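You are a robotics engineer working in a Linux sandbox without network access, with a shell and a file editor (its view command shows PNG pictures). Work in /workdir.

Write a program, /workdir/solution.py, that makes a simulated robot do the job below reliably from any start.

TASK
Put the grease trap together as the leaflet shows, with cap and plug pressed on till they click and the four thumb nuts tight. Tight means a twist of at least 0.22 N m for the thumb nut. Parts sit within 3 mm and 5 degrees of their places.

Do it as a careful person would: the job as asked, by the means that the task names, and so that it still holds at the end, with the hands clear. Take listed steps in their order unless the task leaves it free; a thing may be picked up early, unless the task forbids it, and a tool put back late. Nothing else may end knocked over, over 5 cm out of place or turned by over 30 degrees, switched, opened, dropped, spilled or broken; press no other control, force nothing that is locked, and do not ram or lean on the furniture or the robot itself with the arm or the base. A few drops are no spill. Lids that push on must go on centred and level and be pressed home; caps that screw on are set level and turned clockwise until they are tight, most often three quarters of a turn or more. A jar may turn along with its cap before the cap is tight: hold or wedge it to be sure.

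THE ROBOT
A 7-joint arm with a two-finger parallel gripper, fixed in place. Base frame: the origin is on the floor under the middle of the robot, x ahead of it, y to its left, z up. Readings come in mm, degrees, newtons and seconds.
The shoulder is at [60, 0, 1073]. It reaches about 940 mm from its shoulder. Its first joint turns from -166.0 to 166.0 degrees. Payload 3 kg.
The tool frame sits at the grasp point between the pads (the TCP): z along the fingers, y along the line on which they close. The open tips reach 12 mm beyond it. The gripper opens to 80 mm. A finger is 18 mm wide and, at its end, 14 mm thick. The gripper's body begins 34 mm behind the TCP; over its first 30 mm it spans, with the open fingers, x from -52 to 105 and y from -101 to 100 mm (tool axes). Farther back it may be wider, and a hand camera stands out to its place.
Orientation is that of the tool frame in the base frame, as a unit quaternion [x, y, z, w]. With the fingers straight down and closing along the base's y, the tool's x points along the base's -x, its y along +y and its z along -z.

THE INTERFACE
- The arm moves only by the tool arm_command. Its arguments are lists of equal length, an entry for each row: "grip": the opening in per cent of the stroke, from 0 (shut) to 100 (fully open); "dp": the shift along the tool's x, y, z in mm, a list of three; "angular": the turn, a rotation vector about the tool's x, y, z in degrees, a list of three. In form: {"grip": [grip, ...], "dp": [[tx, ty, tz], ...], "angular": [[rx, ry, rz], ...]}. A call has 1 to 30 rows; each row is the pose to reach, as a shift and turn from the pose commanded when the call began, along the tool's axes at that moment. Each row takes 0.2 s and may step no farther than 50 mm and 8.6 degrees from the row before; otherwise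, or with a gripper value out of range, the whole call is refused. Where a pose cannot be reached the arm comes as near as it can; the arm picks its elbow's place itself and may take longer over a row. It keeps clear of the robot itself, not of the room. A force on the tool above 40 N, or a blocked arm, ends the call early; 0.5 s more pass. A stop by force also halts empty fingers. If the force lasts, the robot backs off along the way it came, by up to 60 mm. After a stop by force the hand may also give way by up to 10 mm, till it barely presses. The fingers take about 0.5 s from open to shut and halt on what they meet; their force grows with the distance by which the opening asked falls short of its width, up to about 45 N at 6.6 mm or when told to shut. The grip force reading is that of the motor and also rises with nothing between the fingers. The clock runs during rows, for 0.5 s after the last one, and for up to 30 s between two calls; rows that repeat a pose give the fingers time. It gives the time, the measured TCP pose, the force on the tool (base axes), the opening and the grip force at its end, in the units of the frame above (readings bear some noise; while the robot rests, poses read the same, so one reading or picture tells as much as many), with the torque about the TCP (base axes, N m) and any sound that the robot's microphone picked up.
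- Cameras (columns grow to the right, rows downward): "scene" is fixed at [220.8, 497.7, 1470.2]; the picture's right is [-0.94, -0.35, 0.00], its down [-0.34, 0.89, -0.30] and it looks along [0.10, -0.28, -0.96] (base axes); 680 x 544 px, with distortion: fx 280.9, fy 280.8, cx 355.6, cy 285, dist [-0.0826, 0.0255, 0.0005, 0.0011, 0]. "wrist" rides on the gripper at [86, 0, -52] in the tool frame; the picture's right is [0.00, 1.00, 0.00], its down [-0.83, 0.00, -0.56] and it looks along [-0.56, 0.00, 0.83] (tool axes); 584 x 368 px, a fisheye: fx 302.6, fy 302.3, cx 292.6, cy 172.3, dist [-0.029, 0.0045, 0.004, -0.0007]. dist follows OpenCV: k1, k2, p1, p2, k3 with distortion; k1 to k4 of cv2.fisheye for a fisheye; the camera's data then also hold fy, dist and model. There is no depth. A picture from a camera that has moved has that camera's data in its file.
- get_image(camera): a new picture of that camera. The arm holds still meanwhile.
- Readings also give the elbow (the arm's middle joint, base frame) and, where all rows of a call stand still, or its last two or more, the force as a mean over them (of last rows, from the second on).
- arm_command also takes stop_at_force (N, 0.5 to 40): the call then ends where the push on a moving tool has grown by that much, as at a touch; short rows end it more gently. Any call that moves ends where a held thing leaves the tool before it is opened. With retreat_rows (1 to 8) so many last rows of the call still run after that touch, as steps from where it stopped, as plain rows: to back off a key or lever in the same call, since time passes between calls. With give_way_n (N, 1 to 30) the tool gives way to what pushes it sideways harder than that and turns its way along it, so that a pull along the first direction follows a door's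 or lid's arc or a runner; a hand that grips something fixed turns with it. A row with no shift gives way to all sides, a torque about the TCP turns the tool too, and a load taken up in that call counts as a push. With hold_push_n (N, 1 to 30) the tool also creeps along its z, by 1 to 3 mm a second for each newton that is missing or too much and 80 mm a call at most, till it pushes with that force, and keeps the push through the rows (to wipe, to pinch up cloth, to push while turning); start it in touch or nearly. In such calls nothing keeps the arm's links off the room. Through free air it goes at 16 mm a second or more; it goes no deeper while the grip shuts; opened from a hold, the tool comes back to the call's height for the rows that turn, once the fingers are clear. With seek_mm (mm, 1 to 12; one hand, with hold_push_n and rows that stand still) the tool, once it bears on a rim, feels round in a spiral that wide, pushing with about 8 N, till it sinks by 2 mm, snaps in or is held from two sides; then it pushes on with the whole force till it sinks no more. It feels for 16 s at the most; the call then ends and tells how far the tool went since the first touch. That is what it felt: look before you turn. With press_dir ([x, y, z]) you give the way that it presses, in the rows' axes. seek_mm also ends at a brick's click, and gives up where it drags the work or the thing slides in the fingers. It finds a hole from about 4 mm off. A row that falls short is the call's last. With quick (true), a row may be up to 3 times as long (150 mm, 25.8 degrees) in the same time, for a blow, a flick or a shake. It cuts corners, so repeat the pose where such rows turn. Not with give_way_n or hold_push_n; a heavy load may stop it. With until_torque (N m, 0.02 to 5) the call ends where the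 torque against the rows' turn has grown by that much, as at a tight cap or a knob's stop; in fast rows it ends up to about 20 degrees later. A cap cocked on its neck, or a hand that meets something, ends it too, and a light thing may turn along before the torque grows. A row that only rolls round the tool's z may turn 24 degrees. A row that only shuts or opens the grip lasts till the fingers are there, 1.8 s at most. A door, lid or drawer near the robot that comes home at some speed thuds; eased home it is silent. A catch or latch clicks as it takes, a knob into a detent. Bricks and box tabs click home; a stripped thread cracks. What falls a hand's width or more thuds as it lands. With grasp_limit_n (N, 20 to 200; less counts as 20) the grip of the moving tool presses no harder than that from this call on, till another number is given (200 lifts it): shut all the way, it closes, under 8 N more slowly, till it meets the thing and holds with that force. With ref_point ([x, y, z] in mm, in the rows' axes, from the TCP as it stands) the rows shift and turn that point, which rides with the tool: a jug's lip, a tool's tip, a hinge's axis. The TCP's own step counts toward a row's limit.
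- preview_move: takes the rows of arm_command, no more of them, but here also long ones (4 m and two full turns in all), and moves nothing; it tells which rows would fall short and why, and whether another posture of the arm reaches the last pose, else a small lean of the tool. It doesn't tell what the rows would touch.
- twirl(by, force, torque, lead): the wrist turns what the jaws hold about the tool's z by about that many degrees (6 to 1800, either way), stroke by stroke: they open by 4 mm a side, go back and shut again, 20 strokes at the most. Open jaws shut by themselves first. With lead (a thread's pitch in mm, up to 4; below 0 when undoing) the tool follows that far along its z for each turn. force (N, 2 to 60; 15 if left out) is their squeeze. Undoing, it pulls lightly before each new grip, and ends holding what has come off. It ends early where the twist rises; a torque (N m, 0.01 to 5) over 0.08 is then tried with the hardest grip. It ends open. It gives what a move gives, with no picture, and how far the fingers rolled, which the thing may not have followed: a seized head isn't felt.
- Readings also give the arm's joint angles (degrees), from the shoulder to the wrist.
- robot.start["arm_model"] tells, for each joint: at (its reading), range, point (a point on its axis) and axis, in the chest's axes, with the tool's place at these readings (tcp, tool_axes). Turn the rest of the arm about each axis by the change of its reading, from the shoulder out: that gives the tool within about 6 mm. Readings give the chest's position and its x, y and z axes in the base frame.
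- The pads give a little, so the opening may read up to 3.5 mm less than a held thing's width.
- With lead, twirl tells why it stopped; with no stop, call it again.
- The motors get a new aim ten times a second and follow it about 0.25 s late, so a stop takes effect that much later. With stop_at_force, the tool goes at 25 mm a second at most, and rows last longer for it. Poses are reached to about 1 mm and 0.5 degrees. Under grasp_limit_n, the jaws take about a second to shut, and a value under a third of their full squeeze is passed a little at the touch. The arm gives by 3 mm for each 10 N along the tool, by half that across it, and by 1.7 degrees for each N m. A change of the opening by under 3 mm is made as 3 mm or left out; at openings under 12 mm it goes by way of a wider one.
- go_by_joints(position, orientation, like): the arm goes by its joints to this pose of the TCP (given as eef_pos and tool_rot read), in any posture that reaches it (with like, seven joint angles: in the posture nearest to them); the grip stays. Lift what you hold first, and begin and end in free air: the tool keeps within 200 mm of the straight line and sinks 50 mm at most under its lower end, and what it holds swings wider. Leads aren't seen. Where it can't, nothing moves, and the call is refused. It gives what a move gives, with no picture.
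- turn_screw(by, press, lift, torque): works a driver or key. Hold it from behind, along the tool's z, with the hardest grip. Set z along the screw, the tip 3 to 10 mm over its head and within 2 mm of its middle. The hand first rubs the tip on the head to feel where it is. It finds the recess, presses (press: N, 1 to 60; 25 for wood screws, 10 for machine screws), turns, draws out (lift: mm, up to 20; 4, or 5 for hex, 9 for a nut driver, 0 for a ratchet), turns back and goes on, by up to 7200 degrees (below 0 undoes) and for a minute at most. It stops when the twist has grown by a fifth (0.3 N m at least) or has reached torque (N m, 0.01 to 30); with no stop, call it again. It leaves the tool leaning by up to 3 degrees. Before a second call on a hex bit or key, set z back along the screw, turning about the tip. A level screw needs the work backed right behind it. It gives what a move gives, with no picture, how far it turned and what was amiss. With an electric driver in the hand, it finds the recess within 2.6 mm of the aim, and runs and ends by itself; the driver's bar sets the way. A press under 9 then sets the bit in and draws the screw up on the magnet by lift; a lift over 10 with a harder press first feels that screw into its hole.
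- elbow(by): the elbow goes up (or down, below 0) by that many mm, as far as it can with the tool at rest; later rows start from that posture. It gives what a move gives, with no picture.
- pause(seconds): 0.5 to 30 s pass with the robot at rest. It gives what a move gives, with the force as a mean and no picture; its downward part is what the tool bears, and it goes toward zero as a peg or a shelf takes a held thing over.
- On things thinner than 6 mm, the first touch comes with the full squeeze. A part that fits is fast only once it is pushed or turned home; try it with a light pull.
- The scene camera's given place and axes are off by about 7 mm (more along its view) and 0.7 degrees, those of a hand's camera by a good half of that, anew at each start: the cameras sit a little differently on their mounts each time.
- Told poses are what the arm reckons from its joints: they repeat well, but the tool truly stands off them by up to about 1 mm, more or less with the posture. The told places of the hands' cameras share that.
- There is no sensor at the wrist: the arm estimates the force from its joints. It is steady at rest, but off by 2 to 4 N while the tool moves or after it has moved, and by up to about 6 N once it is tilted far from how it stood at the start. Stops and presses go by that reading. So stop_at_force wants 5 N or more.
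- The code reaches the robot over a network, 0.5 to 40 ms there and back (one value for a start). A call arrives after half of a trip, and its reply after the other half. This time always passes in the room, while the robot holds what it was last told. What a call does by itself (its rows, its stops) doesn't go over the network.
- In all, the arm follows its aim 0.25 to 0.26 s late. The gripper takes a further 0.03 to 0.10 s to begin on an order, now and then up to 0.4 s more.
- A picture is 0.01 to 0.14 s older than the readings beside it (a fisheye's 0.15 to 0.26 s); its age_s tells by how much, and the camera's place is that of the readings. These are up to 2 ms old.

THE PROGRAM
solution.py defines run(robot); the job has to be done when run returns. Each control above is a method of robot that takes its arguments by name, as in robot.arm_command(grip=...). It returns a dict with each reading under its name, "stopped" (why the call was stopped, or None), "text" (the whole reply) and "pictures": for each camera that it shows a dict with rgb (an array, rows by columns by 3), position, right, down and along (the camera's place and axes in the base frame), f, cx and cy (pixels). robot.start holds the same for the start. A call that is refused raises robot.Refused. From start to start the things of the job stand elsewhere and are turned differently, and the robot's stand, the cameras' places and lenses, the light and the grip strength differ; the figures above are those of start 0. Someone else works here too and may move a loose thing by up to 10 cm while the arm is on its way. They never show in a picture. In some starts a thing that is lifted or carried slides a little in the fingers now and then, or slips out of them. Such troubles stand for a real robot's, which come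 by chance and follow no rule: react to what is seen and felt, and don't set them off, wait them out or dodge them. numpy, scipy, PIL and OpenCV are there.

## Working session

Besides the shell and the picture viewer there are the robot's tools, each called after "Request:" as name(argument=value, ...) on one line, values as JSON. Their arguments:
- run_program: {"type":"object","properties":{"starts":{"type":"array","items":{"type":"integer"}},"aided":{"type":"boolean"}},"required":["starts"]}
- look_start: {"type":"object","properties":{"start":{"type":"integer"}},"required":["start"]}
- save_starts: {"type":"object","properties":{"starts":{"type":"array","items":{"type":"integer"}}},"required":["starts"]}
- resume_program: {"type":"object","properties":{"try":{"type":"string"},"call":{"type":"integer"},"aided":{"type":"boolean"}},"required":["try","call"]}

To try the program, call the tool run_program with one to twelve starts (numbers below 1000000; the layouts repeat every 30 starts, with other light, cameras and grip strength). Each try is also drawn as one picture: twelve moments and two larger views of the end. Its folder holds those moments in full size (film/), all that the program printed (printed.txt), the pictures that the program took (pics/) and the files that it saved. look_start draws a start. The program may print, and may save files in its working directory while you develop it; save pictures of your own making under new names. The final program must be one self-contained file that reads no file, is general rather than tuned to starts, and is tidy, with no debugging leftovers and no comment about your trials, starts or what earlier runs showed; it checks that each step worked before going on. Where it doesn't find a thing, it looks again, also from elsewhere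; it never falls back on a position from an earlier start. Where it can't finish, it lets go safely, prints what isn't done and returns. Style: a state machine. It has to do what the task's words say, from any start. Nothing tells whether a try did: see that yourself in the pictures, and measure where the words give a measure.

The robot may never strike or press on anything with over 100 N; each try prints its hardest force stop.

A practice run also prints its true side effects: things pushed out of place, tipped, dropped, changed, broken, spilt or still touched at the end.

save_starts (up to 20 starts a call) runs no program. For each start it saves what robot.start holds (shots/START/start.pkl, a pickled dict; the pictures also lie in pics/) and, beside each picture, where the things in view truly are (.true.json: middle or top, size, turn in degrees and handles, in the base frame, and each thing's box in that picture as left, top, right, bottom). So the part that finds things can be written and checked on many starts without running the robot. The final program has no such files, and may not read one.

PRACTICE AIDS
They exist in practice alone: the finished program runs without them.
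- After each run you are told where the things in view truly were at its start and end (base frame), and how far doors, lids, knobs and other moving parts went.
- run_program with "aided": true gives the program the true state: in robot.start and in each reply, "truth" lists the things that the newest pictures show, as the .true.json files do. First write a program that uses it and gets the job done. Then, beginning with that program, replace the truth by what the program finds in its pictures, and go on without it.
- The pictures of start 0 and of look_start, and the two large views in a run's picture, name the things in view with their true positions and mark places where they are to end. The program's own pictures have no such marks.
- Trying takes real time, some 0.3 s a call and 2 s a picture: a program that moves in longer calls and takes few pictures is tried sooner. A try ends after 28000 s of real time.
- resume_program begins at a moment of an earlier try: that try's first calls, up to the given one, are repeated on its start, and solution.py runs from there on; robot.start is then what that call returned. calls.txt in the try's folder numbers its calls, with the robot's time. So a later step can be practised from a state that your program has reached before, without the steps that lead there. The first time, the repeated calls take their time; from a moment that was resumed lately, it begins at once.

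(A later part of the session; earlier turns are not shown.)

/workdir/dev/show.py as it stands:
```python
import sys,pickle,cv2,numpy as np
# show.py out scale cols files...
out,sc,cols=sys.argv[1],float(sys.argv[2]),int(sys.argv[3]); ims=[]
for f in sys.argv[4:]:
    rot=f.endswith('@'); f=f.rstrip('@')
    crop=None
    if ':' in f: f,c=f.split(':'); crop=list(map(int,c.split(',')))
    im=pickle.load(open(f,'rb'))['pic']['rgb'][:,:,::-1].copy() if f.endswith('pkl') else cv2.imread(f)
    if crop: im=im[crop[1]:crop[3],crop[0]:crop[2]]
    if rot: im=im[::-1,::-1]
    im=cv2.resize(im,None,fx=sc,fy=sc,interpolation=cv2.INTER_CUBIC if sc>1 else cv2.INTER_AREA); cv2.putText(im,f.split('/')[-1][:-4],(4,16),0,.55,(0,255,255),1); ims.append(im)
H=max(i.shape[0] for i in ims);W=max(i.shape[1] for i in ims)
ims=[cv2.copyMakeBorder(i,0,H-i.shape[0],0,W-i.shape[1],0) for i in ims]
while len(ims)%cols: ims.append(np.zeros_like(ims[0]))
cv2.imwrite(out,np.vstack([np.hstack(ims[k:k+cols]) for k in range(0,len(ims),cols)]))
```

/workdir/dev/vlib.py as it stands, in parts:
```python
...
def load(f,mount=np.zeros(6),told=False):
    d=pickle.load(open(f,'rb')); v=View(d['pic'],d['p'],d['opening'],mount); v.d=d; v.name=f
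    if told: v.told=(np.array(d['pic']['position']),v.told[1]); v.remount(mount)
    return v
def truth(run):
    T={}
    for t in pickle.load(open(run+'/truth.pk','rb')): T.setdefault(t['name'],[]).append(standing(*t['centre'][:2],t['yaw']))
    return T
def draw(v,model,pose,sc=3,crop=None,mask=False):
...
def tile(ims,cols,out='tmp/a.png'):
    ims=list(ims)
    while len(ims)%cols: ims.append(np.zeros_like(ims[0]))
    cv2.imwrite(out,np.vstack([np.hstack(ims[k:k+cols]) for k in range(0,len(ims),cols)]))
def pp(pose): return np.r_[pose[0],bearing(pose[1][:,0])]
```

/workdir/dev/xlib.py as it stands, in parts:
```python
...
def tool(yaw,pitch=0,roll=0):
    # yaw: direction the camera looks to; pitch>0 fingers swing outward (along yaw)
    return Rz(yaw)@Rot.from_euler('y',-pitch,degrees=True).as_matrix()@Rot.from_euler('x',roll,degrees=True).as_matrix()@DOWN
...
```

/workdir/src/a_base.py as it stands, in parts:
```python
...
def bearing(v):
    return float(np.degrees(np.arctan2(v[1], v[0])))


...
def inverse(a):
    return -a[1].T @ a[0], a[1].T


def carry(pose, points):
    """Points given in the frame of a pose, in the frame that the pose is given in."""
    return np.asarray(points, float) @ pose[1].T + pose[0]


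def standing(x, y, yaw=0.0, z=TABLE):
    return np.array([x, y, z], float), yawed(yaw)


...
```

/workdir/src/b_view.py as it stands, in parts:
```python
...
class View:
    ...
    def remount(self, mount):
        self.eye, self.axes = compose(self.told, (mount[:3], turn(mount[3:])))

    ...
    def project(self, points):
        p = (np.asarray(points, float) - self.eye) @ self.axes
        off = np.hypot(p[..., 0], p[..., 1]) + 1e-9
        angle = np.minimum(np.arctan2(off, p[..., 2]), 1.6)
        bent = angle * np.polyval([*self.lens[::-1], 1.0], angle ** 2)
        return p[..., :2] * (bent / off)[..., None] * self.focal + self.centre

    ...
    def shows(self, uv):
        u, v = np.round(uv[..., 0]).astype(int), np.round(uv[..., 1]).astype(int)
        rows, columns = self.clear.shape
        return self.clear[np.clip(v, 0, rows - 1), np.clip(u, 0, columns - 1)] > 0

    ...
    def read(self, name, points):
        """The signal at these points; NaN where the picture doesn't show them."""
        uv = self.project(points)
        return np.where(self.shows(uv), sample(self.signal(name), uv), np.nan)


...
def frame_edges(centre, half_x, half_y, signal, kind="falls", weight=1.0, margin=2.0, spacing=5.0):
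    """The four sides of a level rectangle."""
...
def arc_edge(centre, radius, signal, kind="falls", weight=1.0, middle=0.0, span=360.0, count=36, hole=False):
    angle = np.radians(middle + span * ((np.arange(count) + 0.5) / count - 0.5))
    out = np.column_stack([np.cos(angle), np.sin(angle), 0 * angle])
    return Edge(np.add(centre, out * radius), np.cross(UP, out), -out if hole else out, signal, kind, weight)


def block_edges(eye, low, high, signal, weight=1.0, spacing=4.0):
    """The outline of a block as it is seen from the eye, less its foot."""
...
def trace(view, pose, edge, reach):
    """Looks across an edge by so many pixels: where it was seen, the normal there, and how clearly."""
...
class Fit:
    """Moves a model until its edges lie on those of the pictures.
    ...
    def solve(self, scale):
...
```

View /workdir/tmp/a.png

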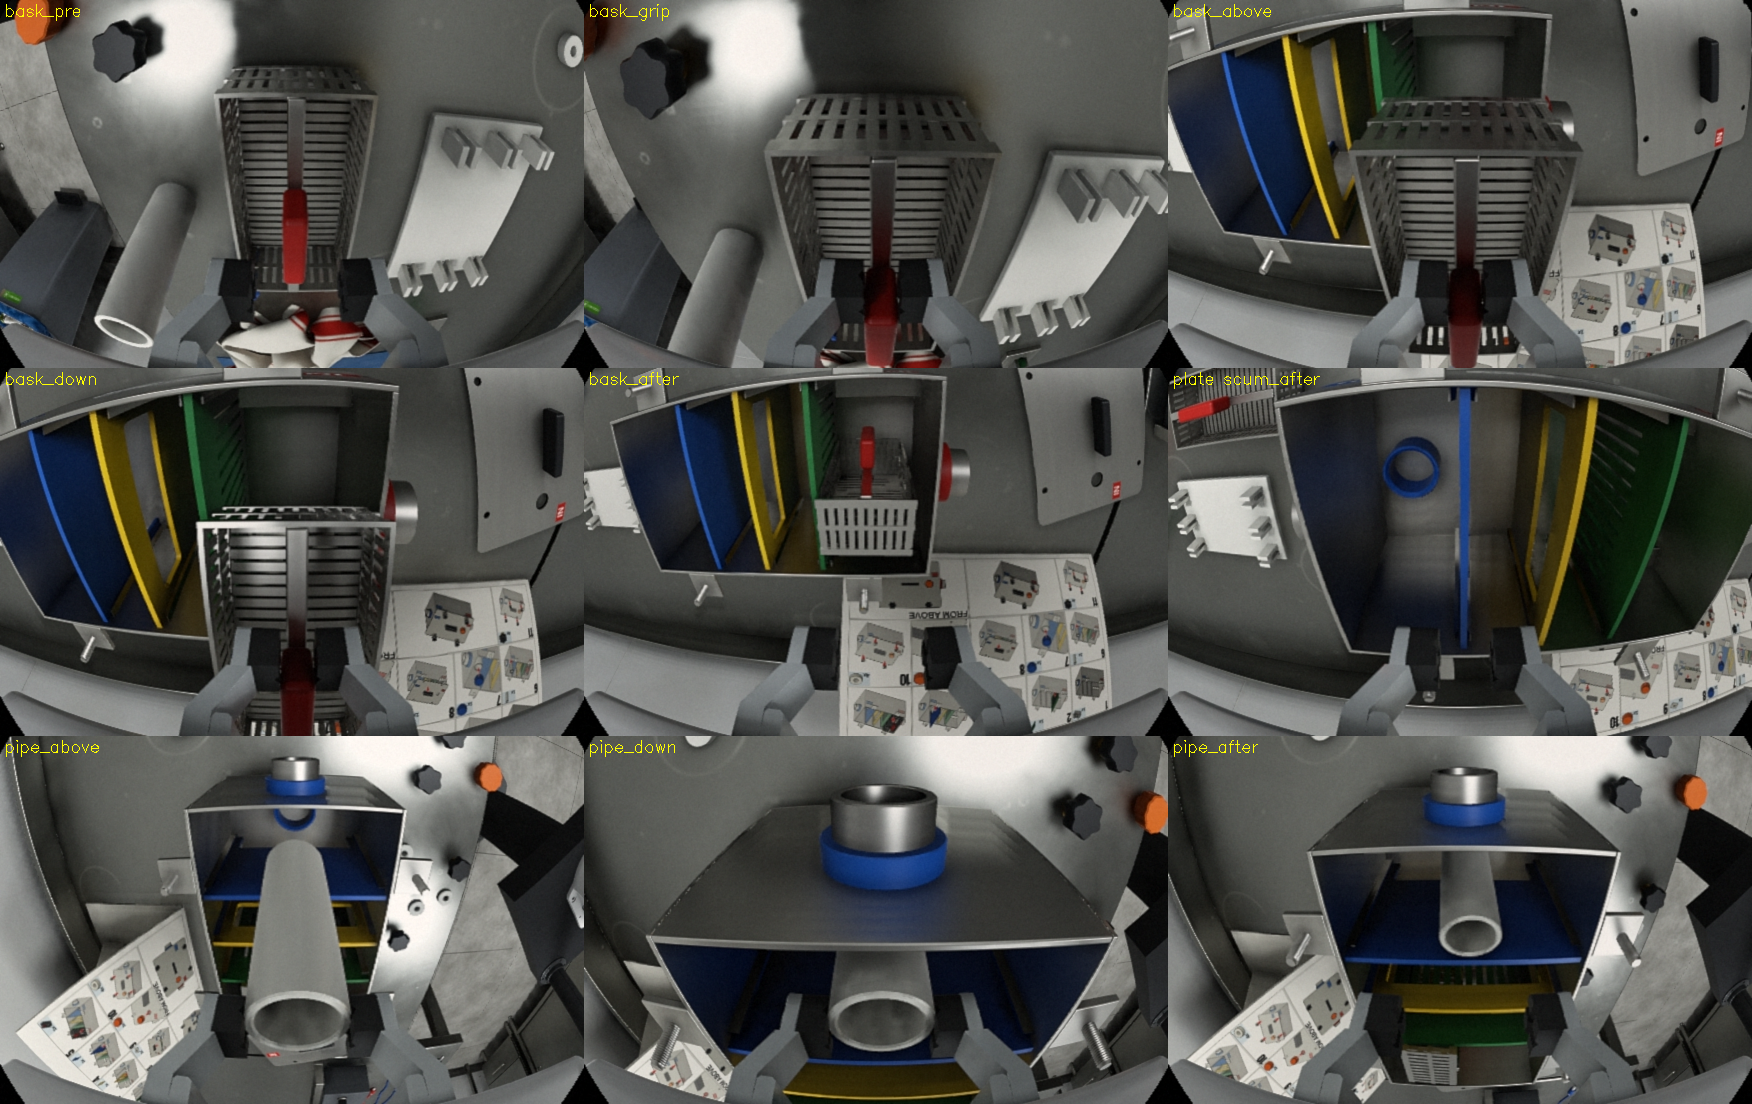

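```bash
cd /workdir && R=runs/009_start36; python3 - <<'E'
exec(open('dev/vlib.py').read())
R='runs/009_start36/'
trap,mount=pickle.load(open(R+'cal.pk','rb'))
for n in ('bask_pre','bask_grip','bask_above','bask_down'):
    v=load(R+n+'.pkl',mount); print(n,v.tool[0],bearing(-v.tool[1][:,0]),[ (t['name'],t['centre'],t['size'],t['yaw'],t.get('tilt'),t.get('foot_top_z')) for t in v.d['truth'] if 'bask' in t['name']])
    print('  in trap',carry(inverse(trap),v.tool[0]))
E
python3 dev/show.py tmp/a.png 3 2 $R/bask_pre.pkl:170,40,420,340 $R/bask_grip.pkl:160,68,440,368
```

```text
bask_pre [593.3 203.4 861.6] -48.8497476012349 [('strainer basket', [612.0, 180.0, 779.0], [73.0, 148.0, 78.0], 41.0, 0, [740.0, 818.0])]
  in trap [276.06 -86.44 121.6 ]
bask_grip [592.9 203.9 811.5] -48.80776281206096 [('strainer basket', [613.0, 180.0, 779.0], [73.0, 148.0, 78.0], 40.0, 0, [740.0, 818.0])]
  in trap [275.42 -86.37  71.5 ]
bask_above [392.9 524.3 985. ] 44.859914572777626 [('strainer basket', [415.0, 546.0, 953.0], [73.0, 148.0, 78.0], 135.0, 1, [912.0, 994.0])]
  in trap [-92.52  -1.09 245.  ]
bask_down [392.6 524.8 961.6] 44.88257097403218 [('strainer basket', [421.0, 553.0, 941.0], [73.0, 148.0, 78.0], 135.0, 21, [877.0, 1004.0])]
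  in trap [-93.09  -0.95 221.6 ]
```

View /workdir/tmp/a.png

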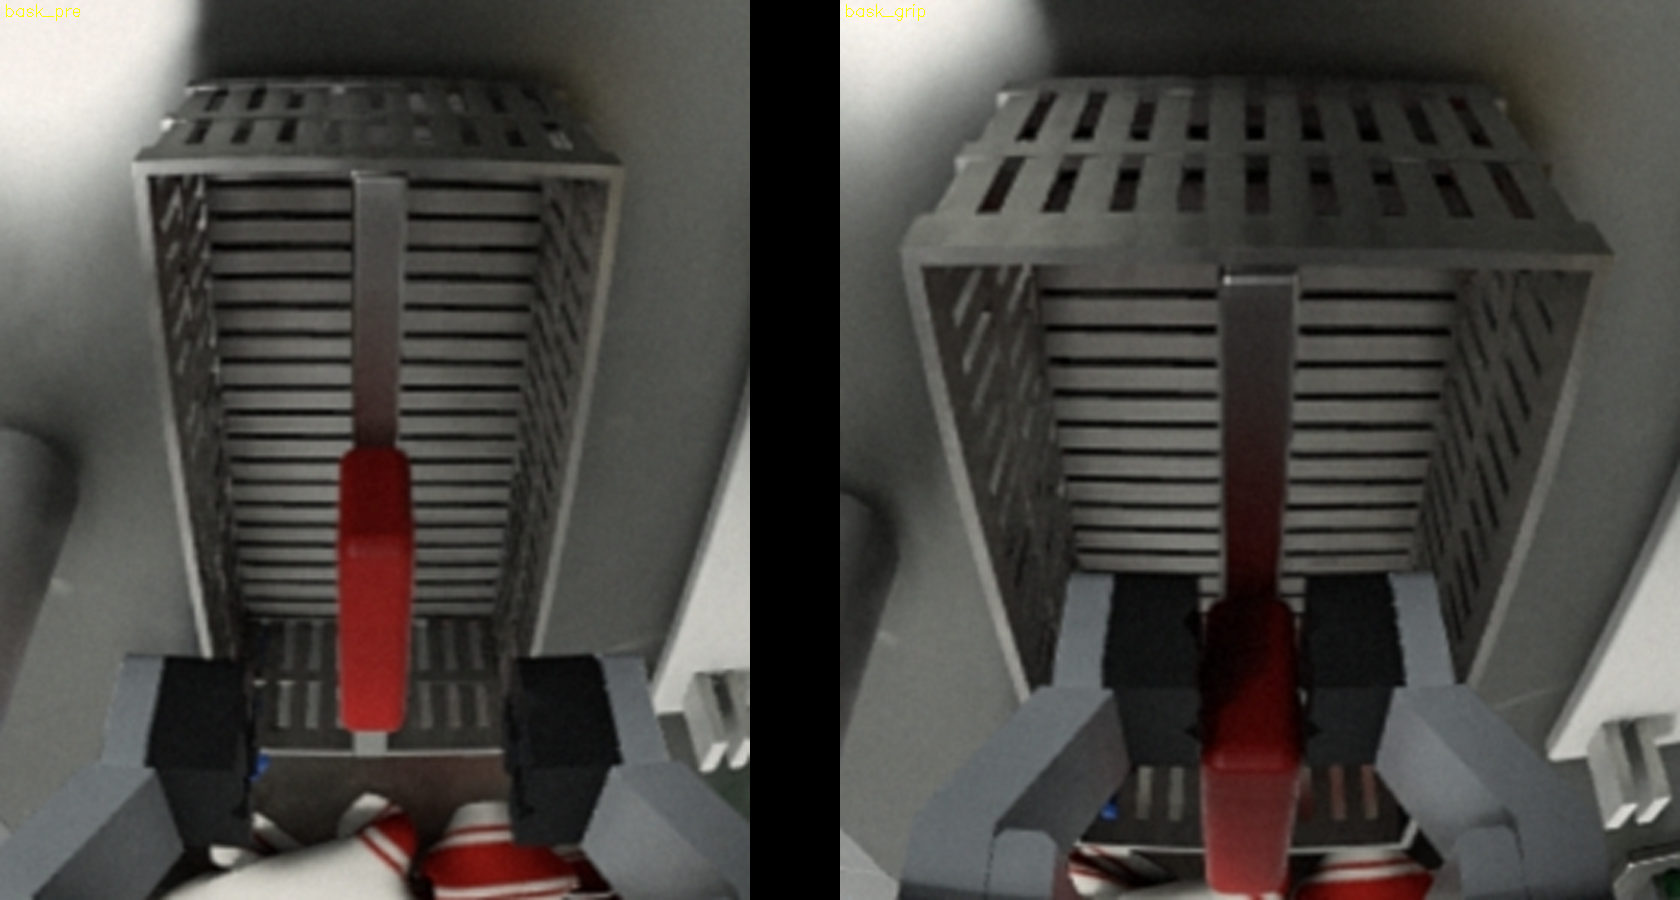

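```bash
cd /workdir && python3 - <<'E'
exec(open('dev/vlib.py').read())
R='runs/009_start36/'
for n in 't0 t1 t2 scre_pre scre_grip scre_above scre_down weir_pre weir_grip weir_above weir_down scum_pre scum_grip scum_above scum_down bask_pre'.split():
    d=pickle.load(open(R+n+'.pkl','rb')); print(n,[(t['centre'],t['yaw']) for t in d['truth'] if 'bask' in t['name']])
import json
print([(t['centre'],t['yaw']) for t in json.load(open(glob.glob('shots/6/pics/*scene.true.json')[0])) if 'bask' in t['name']] if glob.glob('shots/6/pics/*scene.true.json') else glob.glob('shots/6/*'))
E
tail -5 runs/009_start36/calls.txt; ls shots/6 shots/6/pics
```

```text
t0 [([593.0, 203.0, 779.0], 41.0)]
t1 [([593.0, 203.0, 779.0], 41.0)]
t2 [([593.0, 203.0, 779.0], 41.0)]
scre_pre [([593.0, 203.0, 779.0], 41.0)]
scre_grip [([593.0, 203.0, 779.0], 41.0)]
scre_above [([593.0, 203.0, 779.0], 41.0)]
scre_down [([593.0, 203.0, 779.0], 41.0)]
weir_pre [([593.0, 203.0, 779.0], 41.0)]
weir_grip [([593.0, 203.0, 779.0], 41.0)]
weir_above [([593.0, 203.0, 779.0], 41.0)]
weir_down [([593.0, 203.0, 779.0], 41.0)]
scum_pre [([593.0, 203.0, 779.0], 41.0)]
scum_grip [([593.0, 203.0, 779.0], 41.0)]
scum_above [([593.0, 203.0, 779.0], 41.0)]
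scum_down [([593.0, 203.0, 779.0], 41.0)]
bask_pre [([612.0, 180.0, 779.0], 41.0)]
97 159.3 s get_image
98 160.2 s arm_command
99 161.8 s arm_command
100 162.7 s arm_command
101 162.7 s get_image
shots/6:
pics
start.pkl

shots/6/pics:
000_scene.json
000_scene.png
000_scene.true.json
000_wrist.json
000_wrist.png
000_wrist.true.jsonTraceback (most recent call last):
  File "<stdin>", line 6, in <module>
TypeError: string indices must be integers, not 'str'
```

```bash
cd /workdir && cat >> dev/vlib.py <<'E'
from scipy.optimize import least_squares
def shapefit(items,make,x0,reaches=(6,4,3,2,2),prior=None,verbose=True):
    """items: (view,pose); make(x,eye)->edges. fits the shape parameters"""
    x=np.array(x0,float); x0=x.copy()
    for reach in reaches:
        M=[]
        for v,pose in items:
            eye=carry(inverse(pose),v.eye); es=make(x,eye); tr=[trace(v,pose,e,reach) for e in es]
            M.append((v,pose,eye,*[np.concatenate(p) for p in zip(*tr)]))
        def res(x):
            r=[]
            for v,pose,eye,found,normal,cl,sh in M:
                P=np.vstack([e.points for e in make(x,eye)]); r.append(((v.project(carry(pose,P))-found)*normal).sum(1)*np.sqrt(cl))
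            return np.r_[np.concatenate(r),(x-x0)/(20 if prior is None else np.array(prior))]
        s=least_squares(res,x,loss='cauchy',f_scale=max(.5,reach/4),diff_step=None,x_scale=1.0); x=s.x
    if verbose: print(x,'sd',np.sqrt(np.diag(np.linalg.pinv(s.jac.T@s.jac)))*.5,'med',np.median(np.abs(s.fun[s.fun!=0])))
    return x
E
python3 - <<'E'
exec(open('dev/vlib.py').read())
R='runs/009_start36/'
trap,mount=pickle.load(open(R+'cal.pk','rb'))
vs=[load(R+n+'.pkl',mount) for n in ('t0','t1','t2','plate scum_after','plate weir_after','scum_down','pipe_above')]
def make(x,eye):
    c=np.array([x[0],x[1],x[2]]); 
    return [arc_edge(c,x[3],'blue',middle=bearing(c-eye),span=170,count=20),arc_edge(c,x[4],'blue',hole=True,middle=bearing(eye-c),span=150,count=16)]
x=shapefit([(v,trap) for v in vs],make,(102,0,37,23,19))
tile([draw(v,lambda e:make(x,e),trap,5,(420,420)) for v in vs],4)
E
```

```text
[99.07  0.06 36.03 23.18 18.77] sd [0.08 0.09 0.36 0.13 0.11] med 0.2123380313602948
```

View /workdir/tmp/a.png

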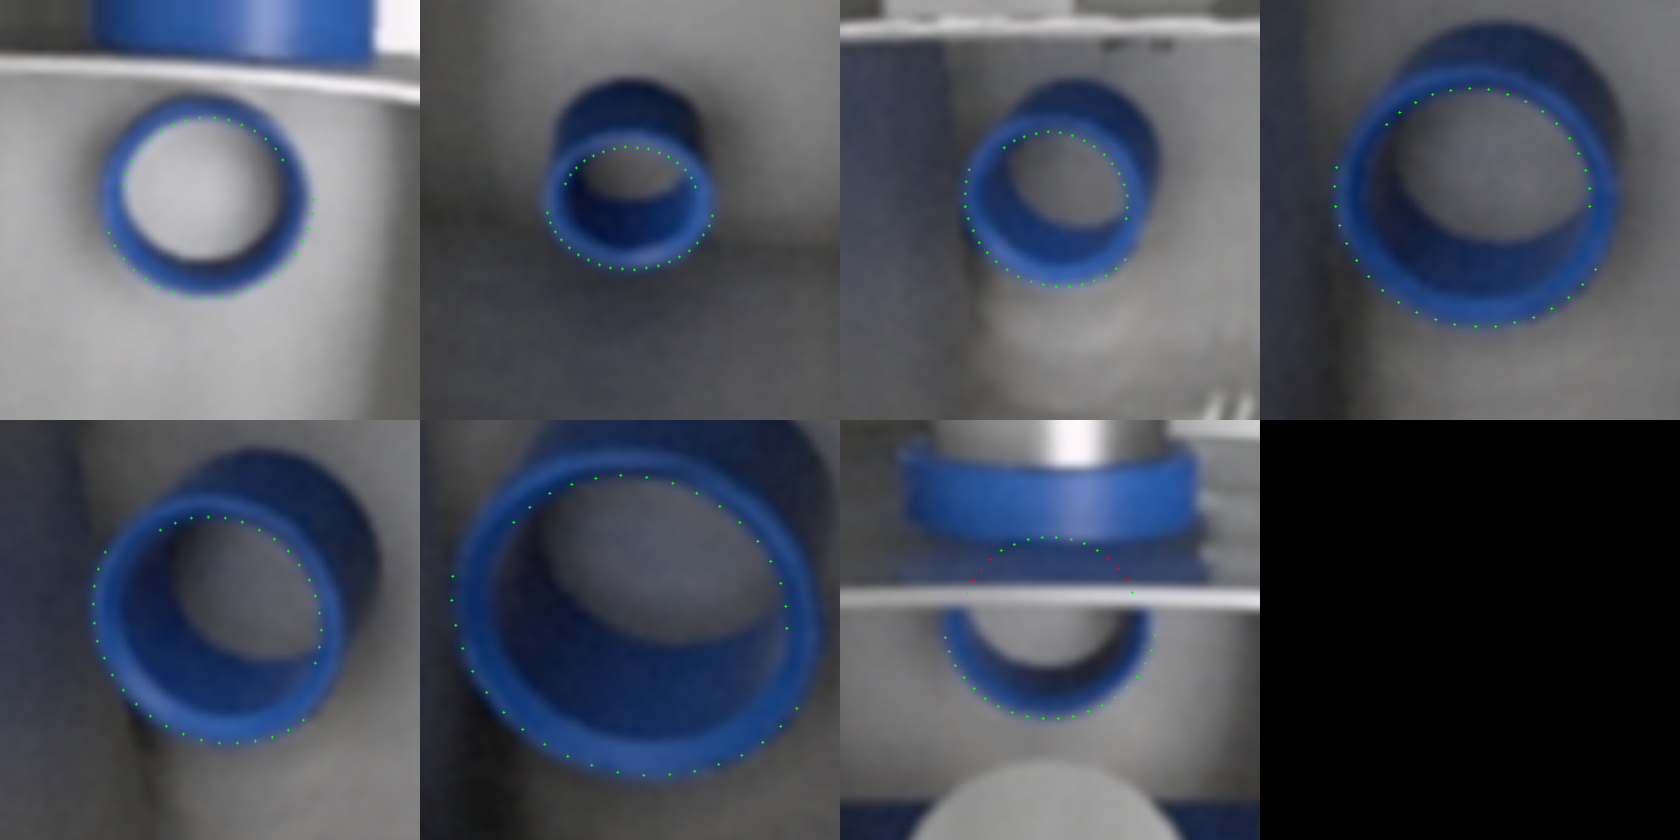

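```bash
cd /workdir && python3 - <<'E'
exec(open('dev/vlib.py').read())
def trap_model(eye): return frame_edges((0,0,151),134.4,79.5,'light','ridge',margin=6)
def make(x,eye):
    c=np.array([x[0],x[1],x[2]]); 
    return [arc_edge(c,x[3],'blue',middle=bearing(c-eye),span=170,count=20),arc_edge(c,x[4],'blue',hole=True,middle=bearing(eye-c),span=150,count=16)]
for s in (33,34,39):
    R=f'runs/008_start{s}/'; T=truth(R); vs=[load(R+f't{i}.pkl') for i in range(3)]
    f=Fit(vs,trap_model,T['grease trap'][0],(9,9,0,0,0,3),(10,6,4,3,2),mount=np.zeros(6)); print(s,pp(f.pose),f.change[6:])
    x=shapefit([(v,f.pose) for v in vs],make,(100,0,37,23,19))
    pickle.dump((f.pose,f.change[6:]),open(R+'cal.pk','wb'))
R='runs/009_start36/'
trap,mount=pickle.load(open(R+'cal.pk','rb'))
E
python3 dev/show.py tmp/a.png 2.5 4 runs/008_start33/{cap0,plug0,nut0,washer0}.pkl:210,130,380,300 runs/008_start34/{cap0,plug0,nut0,washer0}.pkl:210,130,380,300; ls runs/007_start13 runs/006_start9
```

```text
33 [ 545.71  509.38  740.   -136.78] [-0.9  -0.17  7.03 -0.04 -0.15 -0.06]
[98.32  0.47 36.38 22.37 18.25] sd [0.15 0.12 0.61 0.21 0.18] med 0.19721164044310874
34 [352.12 643.99 740.   -45.23] [ 2.86  2.08  5.2  -0.16  0.18 -0.13]
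[99.3   0.11 35.89 22.93 18.72] sd [0.13 0.12 0.54 0.19 0.16] med 0.11607869605143672
39 [462.28 302.12 740.   -47.3 ] [-1.11 -1.66  7.67 -0.17 -0.18 -0.03]
[99.5  -0.03 34.78 23.26 18.3 ] sd [0.16 0.12 0.55 0.21 0.18] med 0.1520373437083627
runs/006_start9:
calls.txt
film
film.png
l0.pkl
l1.pkl
l2.pkl
l3.pkl
l4.pkl
l5.pkl
l6.pkl
pics
printed.txt
solution.py
t0.pkl
t1.pkl
t2.pkl
t3.pkl
t4.pkl
t5.pkl
t6.pkl
t7.pkl
t8.pkl

runs/007_start13:
bask0.pkl
bask1.pkl
bask2.pkl
calls.txt
cap0.pkl
cap1.pkl
film
film.png
lid0.pkl
lid1.pkl
lid2.pkl
nut0.pkl
nut1.pkl
nut2.pkl
pics
pipe0.pkl
pipe1.pkl
plug0.pkl
plug1.pkl
printed.txt
rack0.pkl
rack1.pkl
rack2.pkl
rack3.pkl
solution.py
```

View /workdir/tmp/a.png

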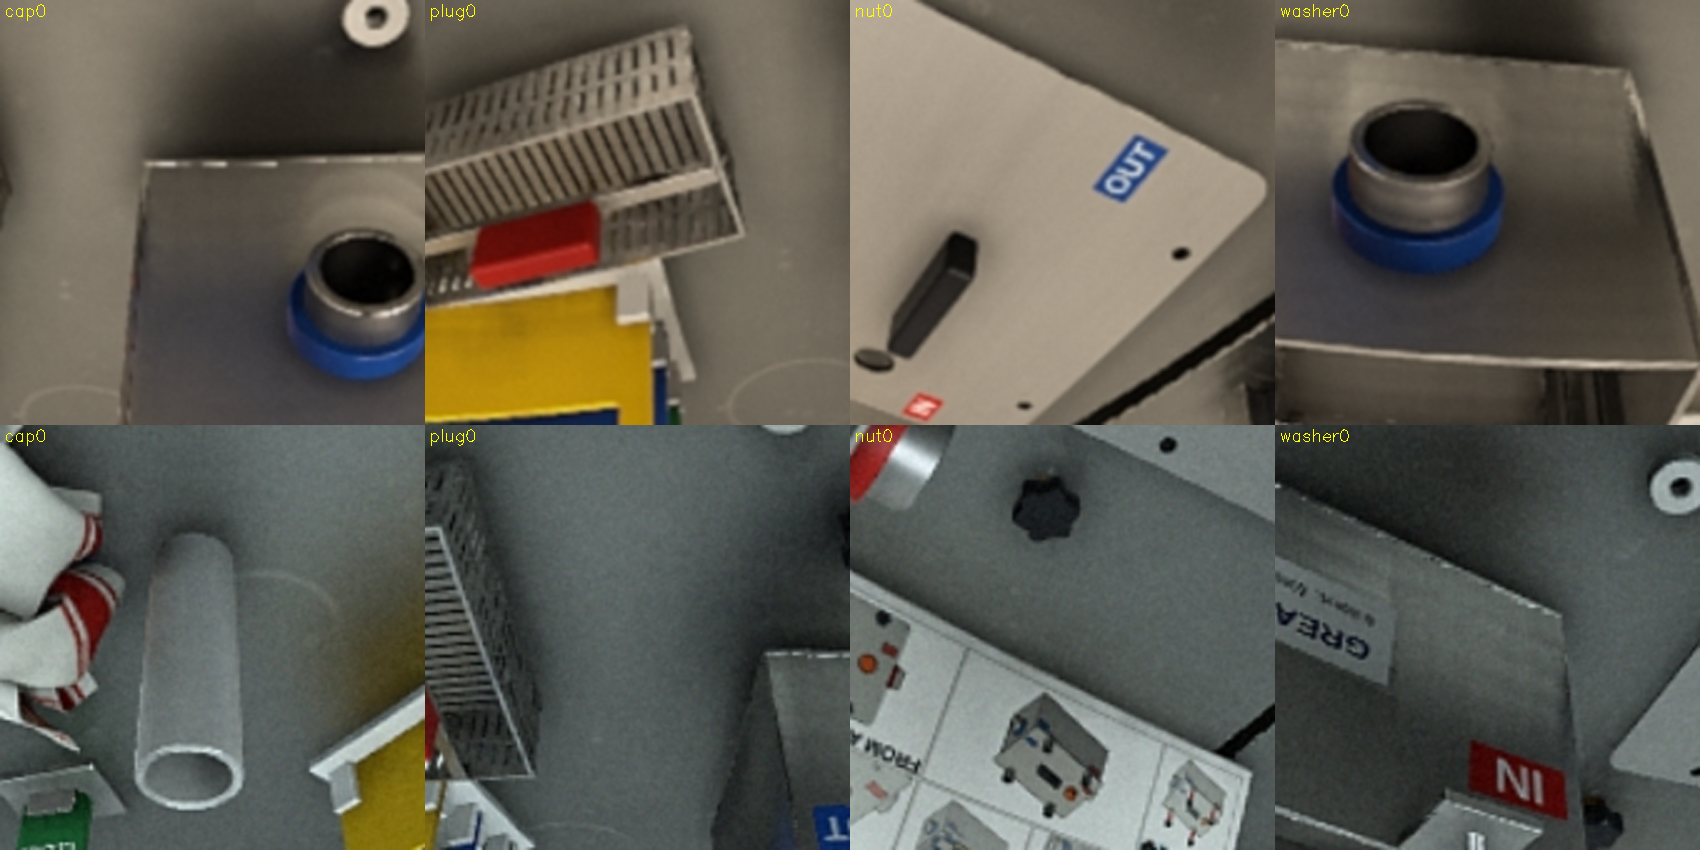

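```bash
cd /workdir && python3 - <<'E'
exec(open('dev/vlib.py').read())
ims=[]
def crop(v,p,half,size=330):
    uv=v.project(np.array(p,float)); d=np.linalg.norm(np.array(p)-v.eye); w=half/d*302
    M=np.array([[2*w/size,0,uv[0]-w],[0,2*w/size,uv[1]-w]])
    im=cv2.warpAffine(v.d['pic']['rgb'][:,:,::-1],M,(size,size),flags=cv2.INTER_CUBIC|cv2.WARP_INVERSE_MAP)
    im=(255*(im/255.)**.6).astype(np.uint8)
    el=np.degrees(np.arcsin((v.eye[2]-p[2])/d)); cv2.putText(im,f'{v.name[5:-4]} el{el:.0f} d{d:.0f}',(2,14),0,.42,(0,255,255),1)
    return im
C={}
for f in glob.glob('runs/00[789]*/*.pkl'):
    d=pickle.load(open(f,'rb'))
    if not d.get('truth') or 'pic' not in d: continue
    try: v=load(f)
    except Exception as e: continue
    for t in d['truth']:
        if any(k in t['name'] for k in ('cap','plug','nut','washer')):
            p=np.array(t['centre']); uv=v.project(p); dist=np.linalg.norm(p-v.eye); el=np.degrees(np.arcsin((v.eye[2]-p[2])/dist))
            if 30<uv[0]<554 and 30<uv[1]<300 and v.shows(uv) and el<48: C.setdefault(t['name'],[]).append((dist,f,p))
for k,L in C.items():
    L.sort(key=lambda a:a[0]); print(k,len(L))
    for dist,f,p in (L*5)[:5]: ims.append(crop(load(f),p,32))
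tile(ims,5)
E
```

```text
thumb nut 38
nylon washer 74
pipe cap 19
sampling plug 19
```

View /workdir/tmp/a.png

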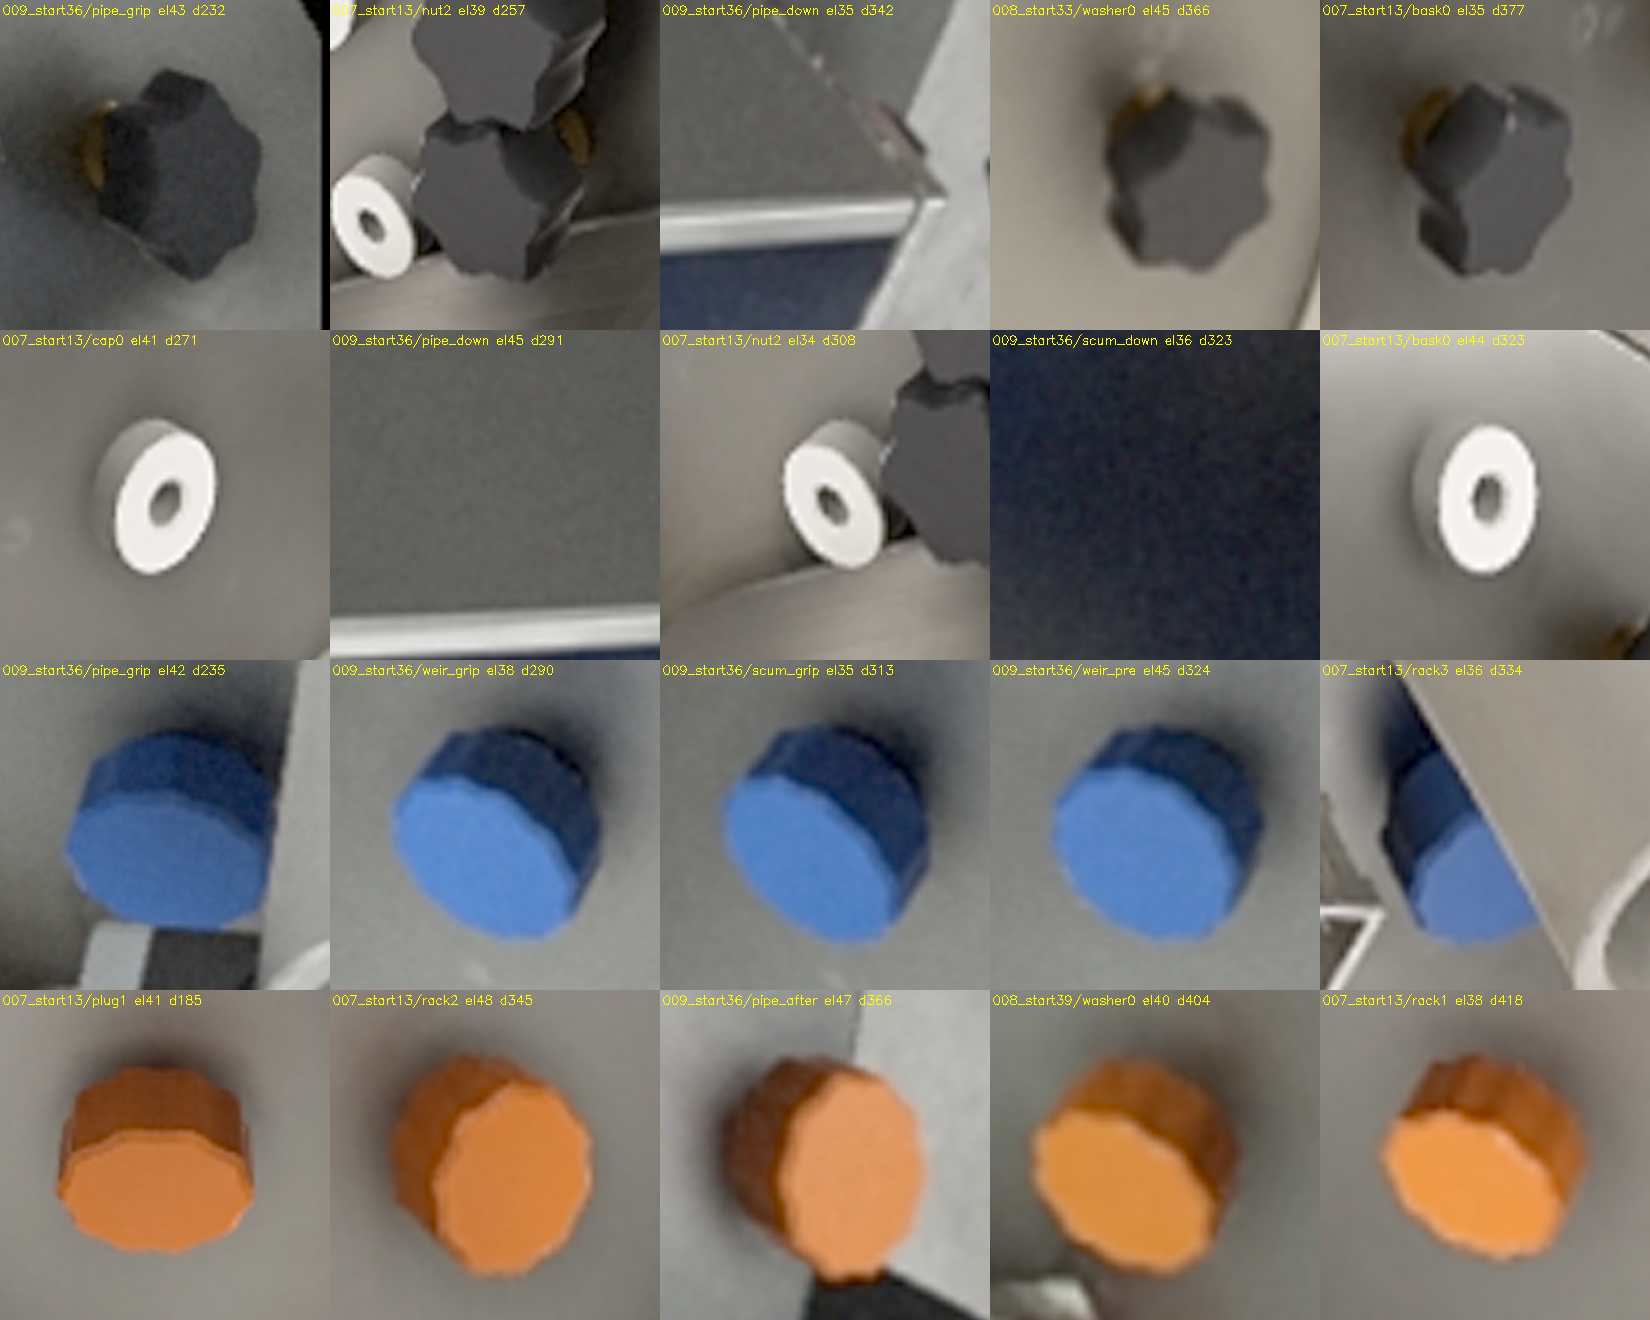

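```bash
cd /workdir && python3 - <<'E'
exec(open('dev/vlib.py').read())
def lid_make(x,eye):
    hx,hy,sx,sy,r,px,pr,z=x[:8]
    es=frame_edges((0,0,z),hx,hy,'light','jumps',margin=16,spacing=8)
    for a in (-1,1):
        for b in (-1,1): es.append(arc_edge((a*sx,b*sy,z),r,'light',hole=True,count=10))
    es.append(arc_edge((px,0,z),pr,'light',hole=True,count=14))
    es+=frame_edges((x[8],x[9],z),x[10],x[11],'red',margin=1,spacing=3)+frame_edges((x[12],x[13],z),x[14],x[15],'blue',margin=1,spacing=3)
    es+=block_edges(eye,(-x[16],-x[17],z),(x[16],x[17],x[18]),'dark')
    return es
x0=np.array([137,110,80,97,4.5,-87,12,3,-117,-43,8.5,14.5,111,-43,8.5,17.5,38,6.5,33.])
ims=[];items=[]
for s in (33,34,39):
    R=f'runs/008_start{s}/'; T=truth(R); trap,mount=pickle.load(open(R+'cal.pk','rb')); print(T.keys()) if s==33 else 0
    lid=[v for k,v in T.items() if 'lid' in k][0][0]
    v=load(R+'lid0.pkl',mount)
    ims.append(draw(v,lambda e:lid_make(x0,e),lid,2.5,(900,800)))
tile(ims,3)
E
```

```text
dict_keys(['grease trap', 'screen plate', 'weir plate', 'scum plate', 'strainer basket', 'dip pipe', 'trap lid', 'nylon washer', 'pipe cap', 'sampling plug', 'thumb nut'])
```

View /workdir/tmp/a.png

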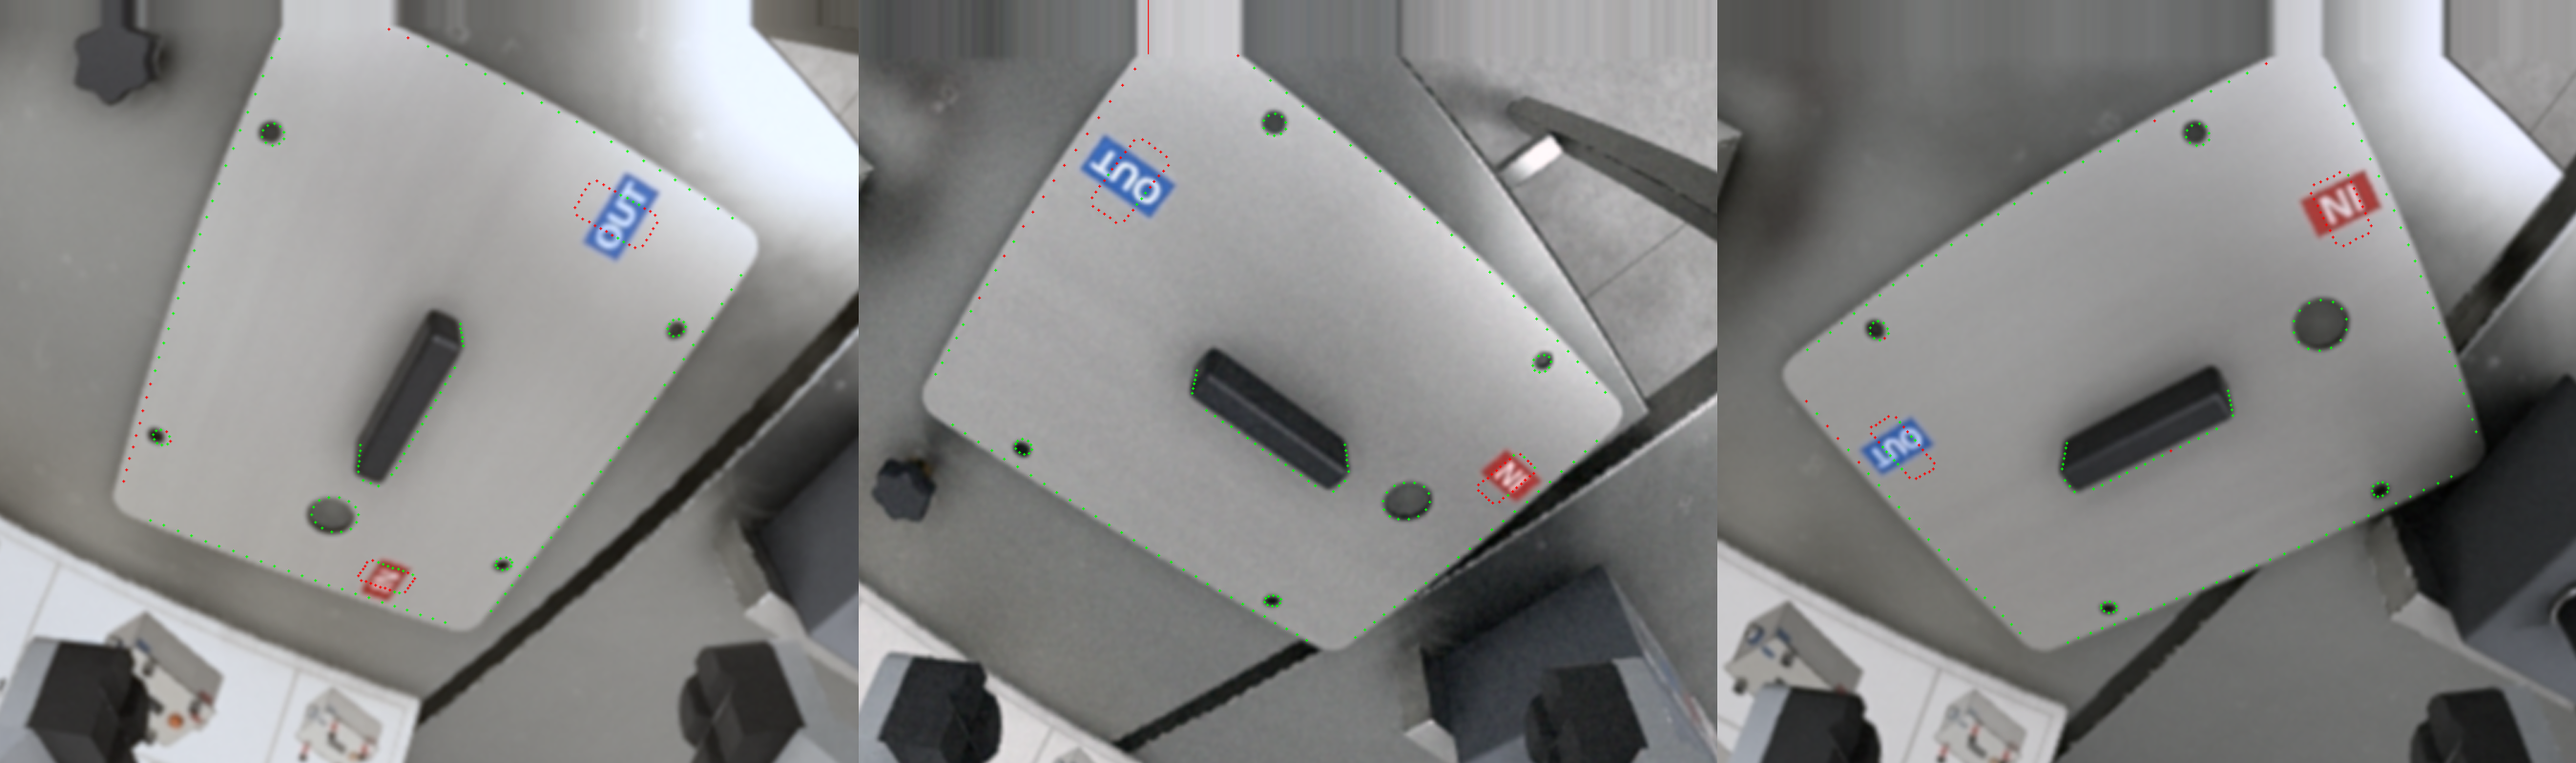

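```bash
cd /workdir && cat > dev/g4.py <<'E'
exec(open('dev/vlib.py').read())
def lid_make(x,eye):
    hx,hy,sx,sy,r,px,pr=x[:7]; z=3
    es=frame_edges((0,0,z),hx,hy,'light','jumps',margin=16,spacing=8)
    for a in (-1,1):
        for b in (-1,1): es.append(arc_edge((a*sx,b*sy,z),r,'dark',count=10))
    es.append(arc_edge((px,0,z),pr,'dark',count=14))
    es+=frame_edges((x[8],x[9],z),x[10],x[11],'red',margin=1,spacing=3)+frame_edges((x[12],x[13],z),x[14],x[15],'blue',margin=1,spacing=3)
    es+=block_edges(eye,(-x[16],-x[17],z),(x[16],x[17],x[18]),'dark')
    for e in es: e.points=carry(standing(x[19],x[20],x[21],0),e.points)
    return es
x0=np.array([137,110,80,97,4.5,-87,12,3,-117,-43,14.5,8.5,111,-43,17.5,8.5,38,6.5,33.,0,0,0])
ims=[];items=[]
for s in (33,34,39):
    R=f'runs/008_start{s}/'; T=truth(R); trap,mount=pickle.load(open(R+'cal.pk','rb'))
    lid=T['trap lid'][0]
    v=load(R+'lid0.pkl',mount)
    x=shapefit([(v,lid)],lid_make,x0,verbose=False); print(x)
    ims.append(draw(v,lambda e:lid_make(x,e),lid,2,(700,640)))
tile(ims,3)
E
python3 dev/g4.py
```

```text
Traceback (most recent call last):
  File "/workdir/dev/g4.py", line 18, in <module>
    x=shapefit([(v,lid)],lid_make,x0,verbose=False); print(x)
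  File "<string>", line 41, in shapefit
  File "<string>", line 39, in res
ValueError: operands could not be broadcast together with shapes (547,2) (250,2) 
```

```bash
cd /workdir && python3 - <<'E'
s=open('dev/vlib.py').read()
s=s[:s.index('from scipy.optimize')]+'''
def shapefit(items,make,x0,reaches=(6,4,3,2,2,2),prior=None,verbose=True,mount=None):
    """items: (view,pose); make(x,eye,k)->edges. fits the shape parameters; mount(x,k) may give the mount of item k"""
    x=np.array(x0,float)+1e-3; x0=x.copy(); pr=np.full(len(x),20.) if prior is None else np.array(prior,float)
    three=make.__code__.co_argcount==3
    mk=(lambda x,e,k:make(x,e,k)) if three else (lambda x,e,k:make(x,e))
    for reach in reaches:
        M=[]
        for k,(v,pose) in enumerate(items):
            if mount: v.remount(mount(x,k))
            eye=carry(inverse(pose),v.eye); es=mk(x,eye,k); tr=[trace(v,pose,e,reach) for e in es]
            f,n,cl,sh=[np.concatenate(p) for p in zip(*tr)]
            M.append((v,pose,eye,f,n,cl*np.concatenate([np.full(len(e.points),e.weight) for e in es])))
        def res(x):
            r=[]
            for k,(v,pose,eye,found,normal,cl) in enumerate(M):
                if mount: v.remount(mount(x,k))
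                P=np.vstack([e.points for e in mk(x,eye,k)]); r.append(((v.project(carry(pose,P))-found)*normal).sum(1))
            return np.concatenate(r)
        r=res(x); J=np.column_stack([(res(x+1e-5*e)-r)*1e5 for e in np.eye(len(x))]); cl=np.concatenate([m[-1] for m in M]); st=0*x; sc=max(.5,reach/4)
        for wd in (3*sc,2*sc,sc,sc,sc):
            w=cl/(1+((r+J@st)/wd)**2)**2; H=(J.T*w)@J+np.diag(pr**-2)
            st=-np.linalg.solve(H,(J.T*w)@r+(x-x0)/pr**2)
        x=x+st
    r=res(x)
    if verbose: print(x,'\\nsd',np.sqrt(np.diag(np.linalg.inv(H)))*.4,'med',np.median(np.abs(r[cl>.5])))
    return x
'''
open('dev/vlib.py','w').write(s)
E
python3 dev/g4.py
```

```text
[ 139.7   111.33   80.39   98.18    4.4   -88.19   12.45    3.   -118.7   -45.02   14.9     9.39  112.24  -45.11   17.93    9.02   38.32    7.06   29.97   -0.85    1.03
   -0.55]
[ 139.31  111.36   80.1    98.22    4.63  -88.13   12.42    3.   -118.43  -45.08   15.      9.17  111.97  -44.81   18.15    9.     38.8     6.8    30.2     0.34    0.04
    0.3 ]
[ 139.7   111.41   80.32   98.21    4.54  -88.35   12.53    3.   -118.66  -44.83   15.03    9.32  112.81  -45.04   18.32    9.16   38.91    6.58   30.32    0.61   -0.3
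    0.05]
```

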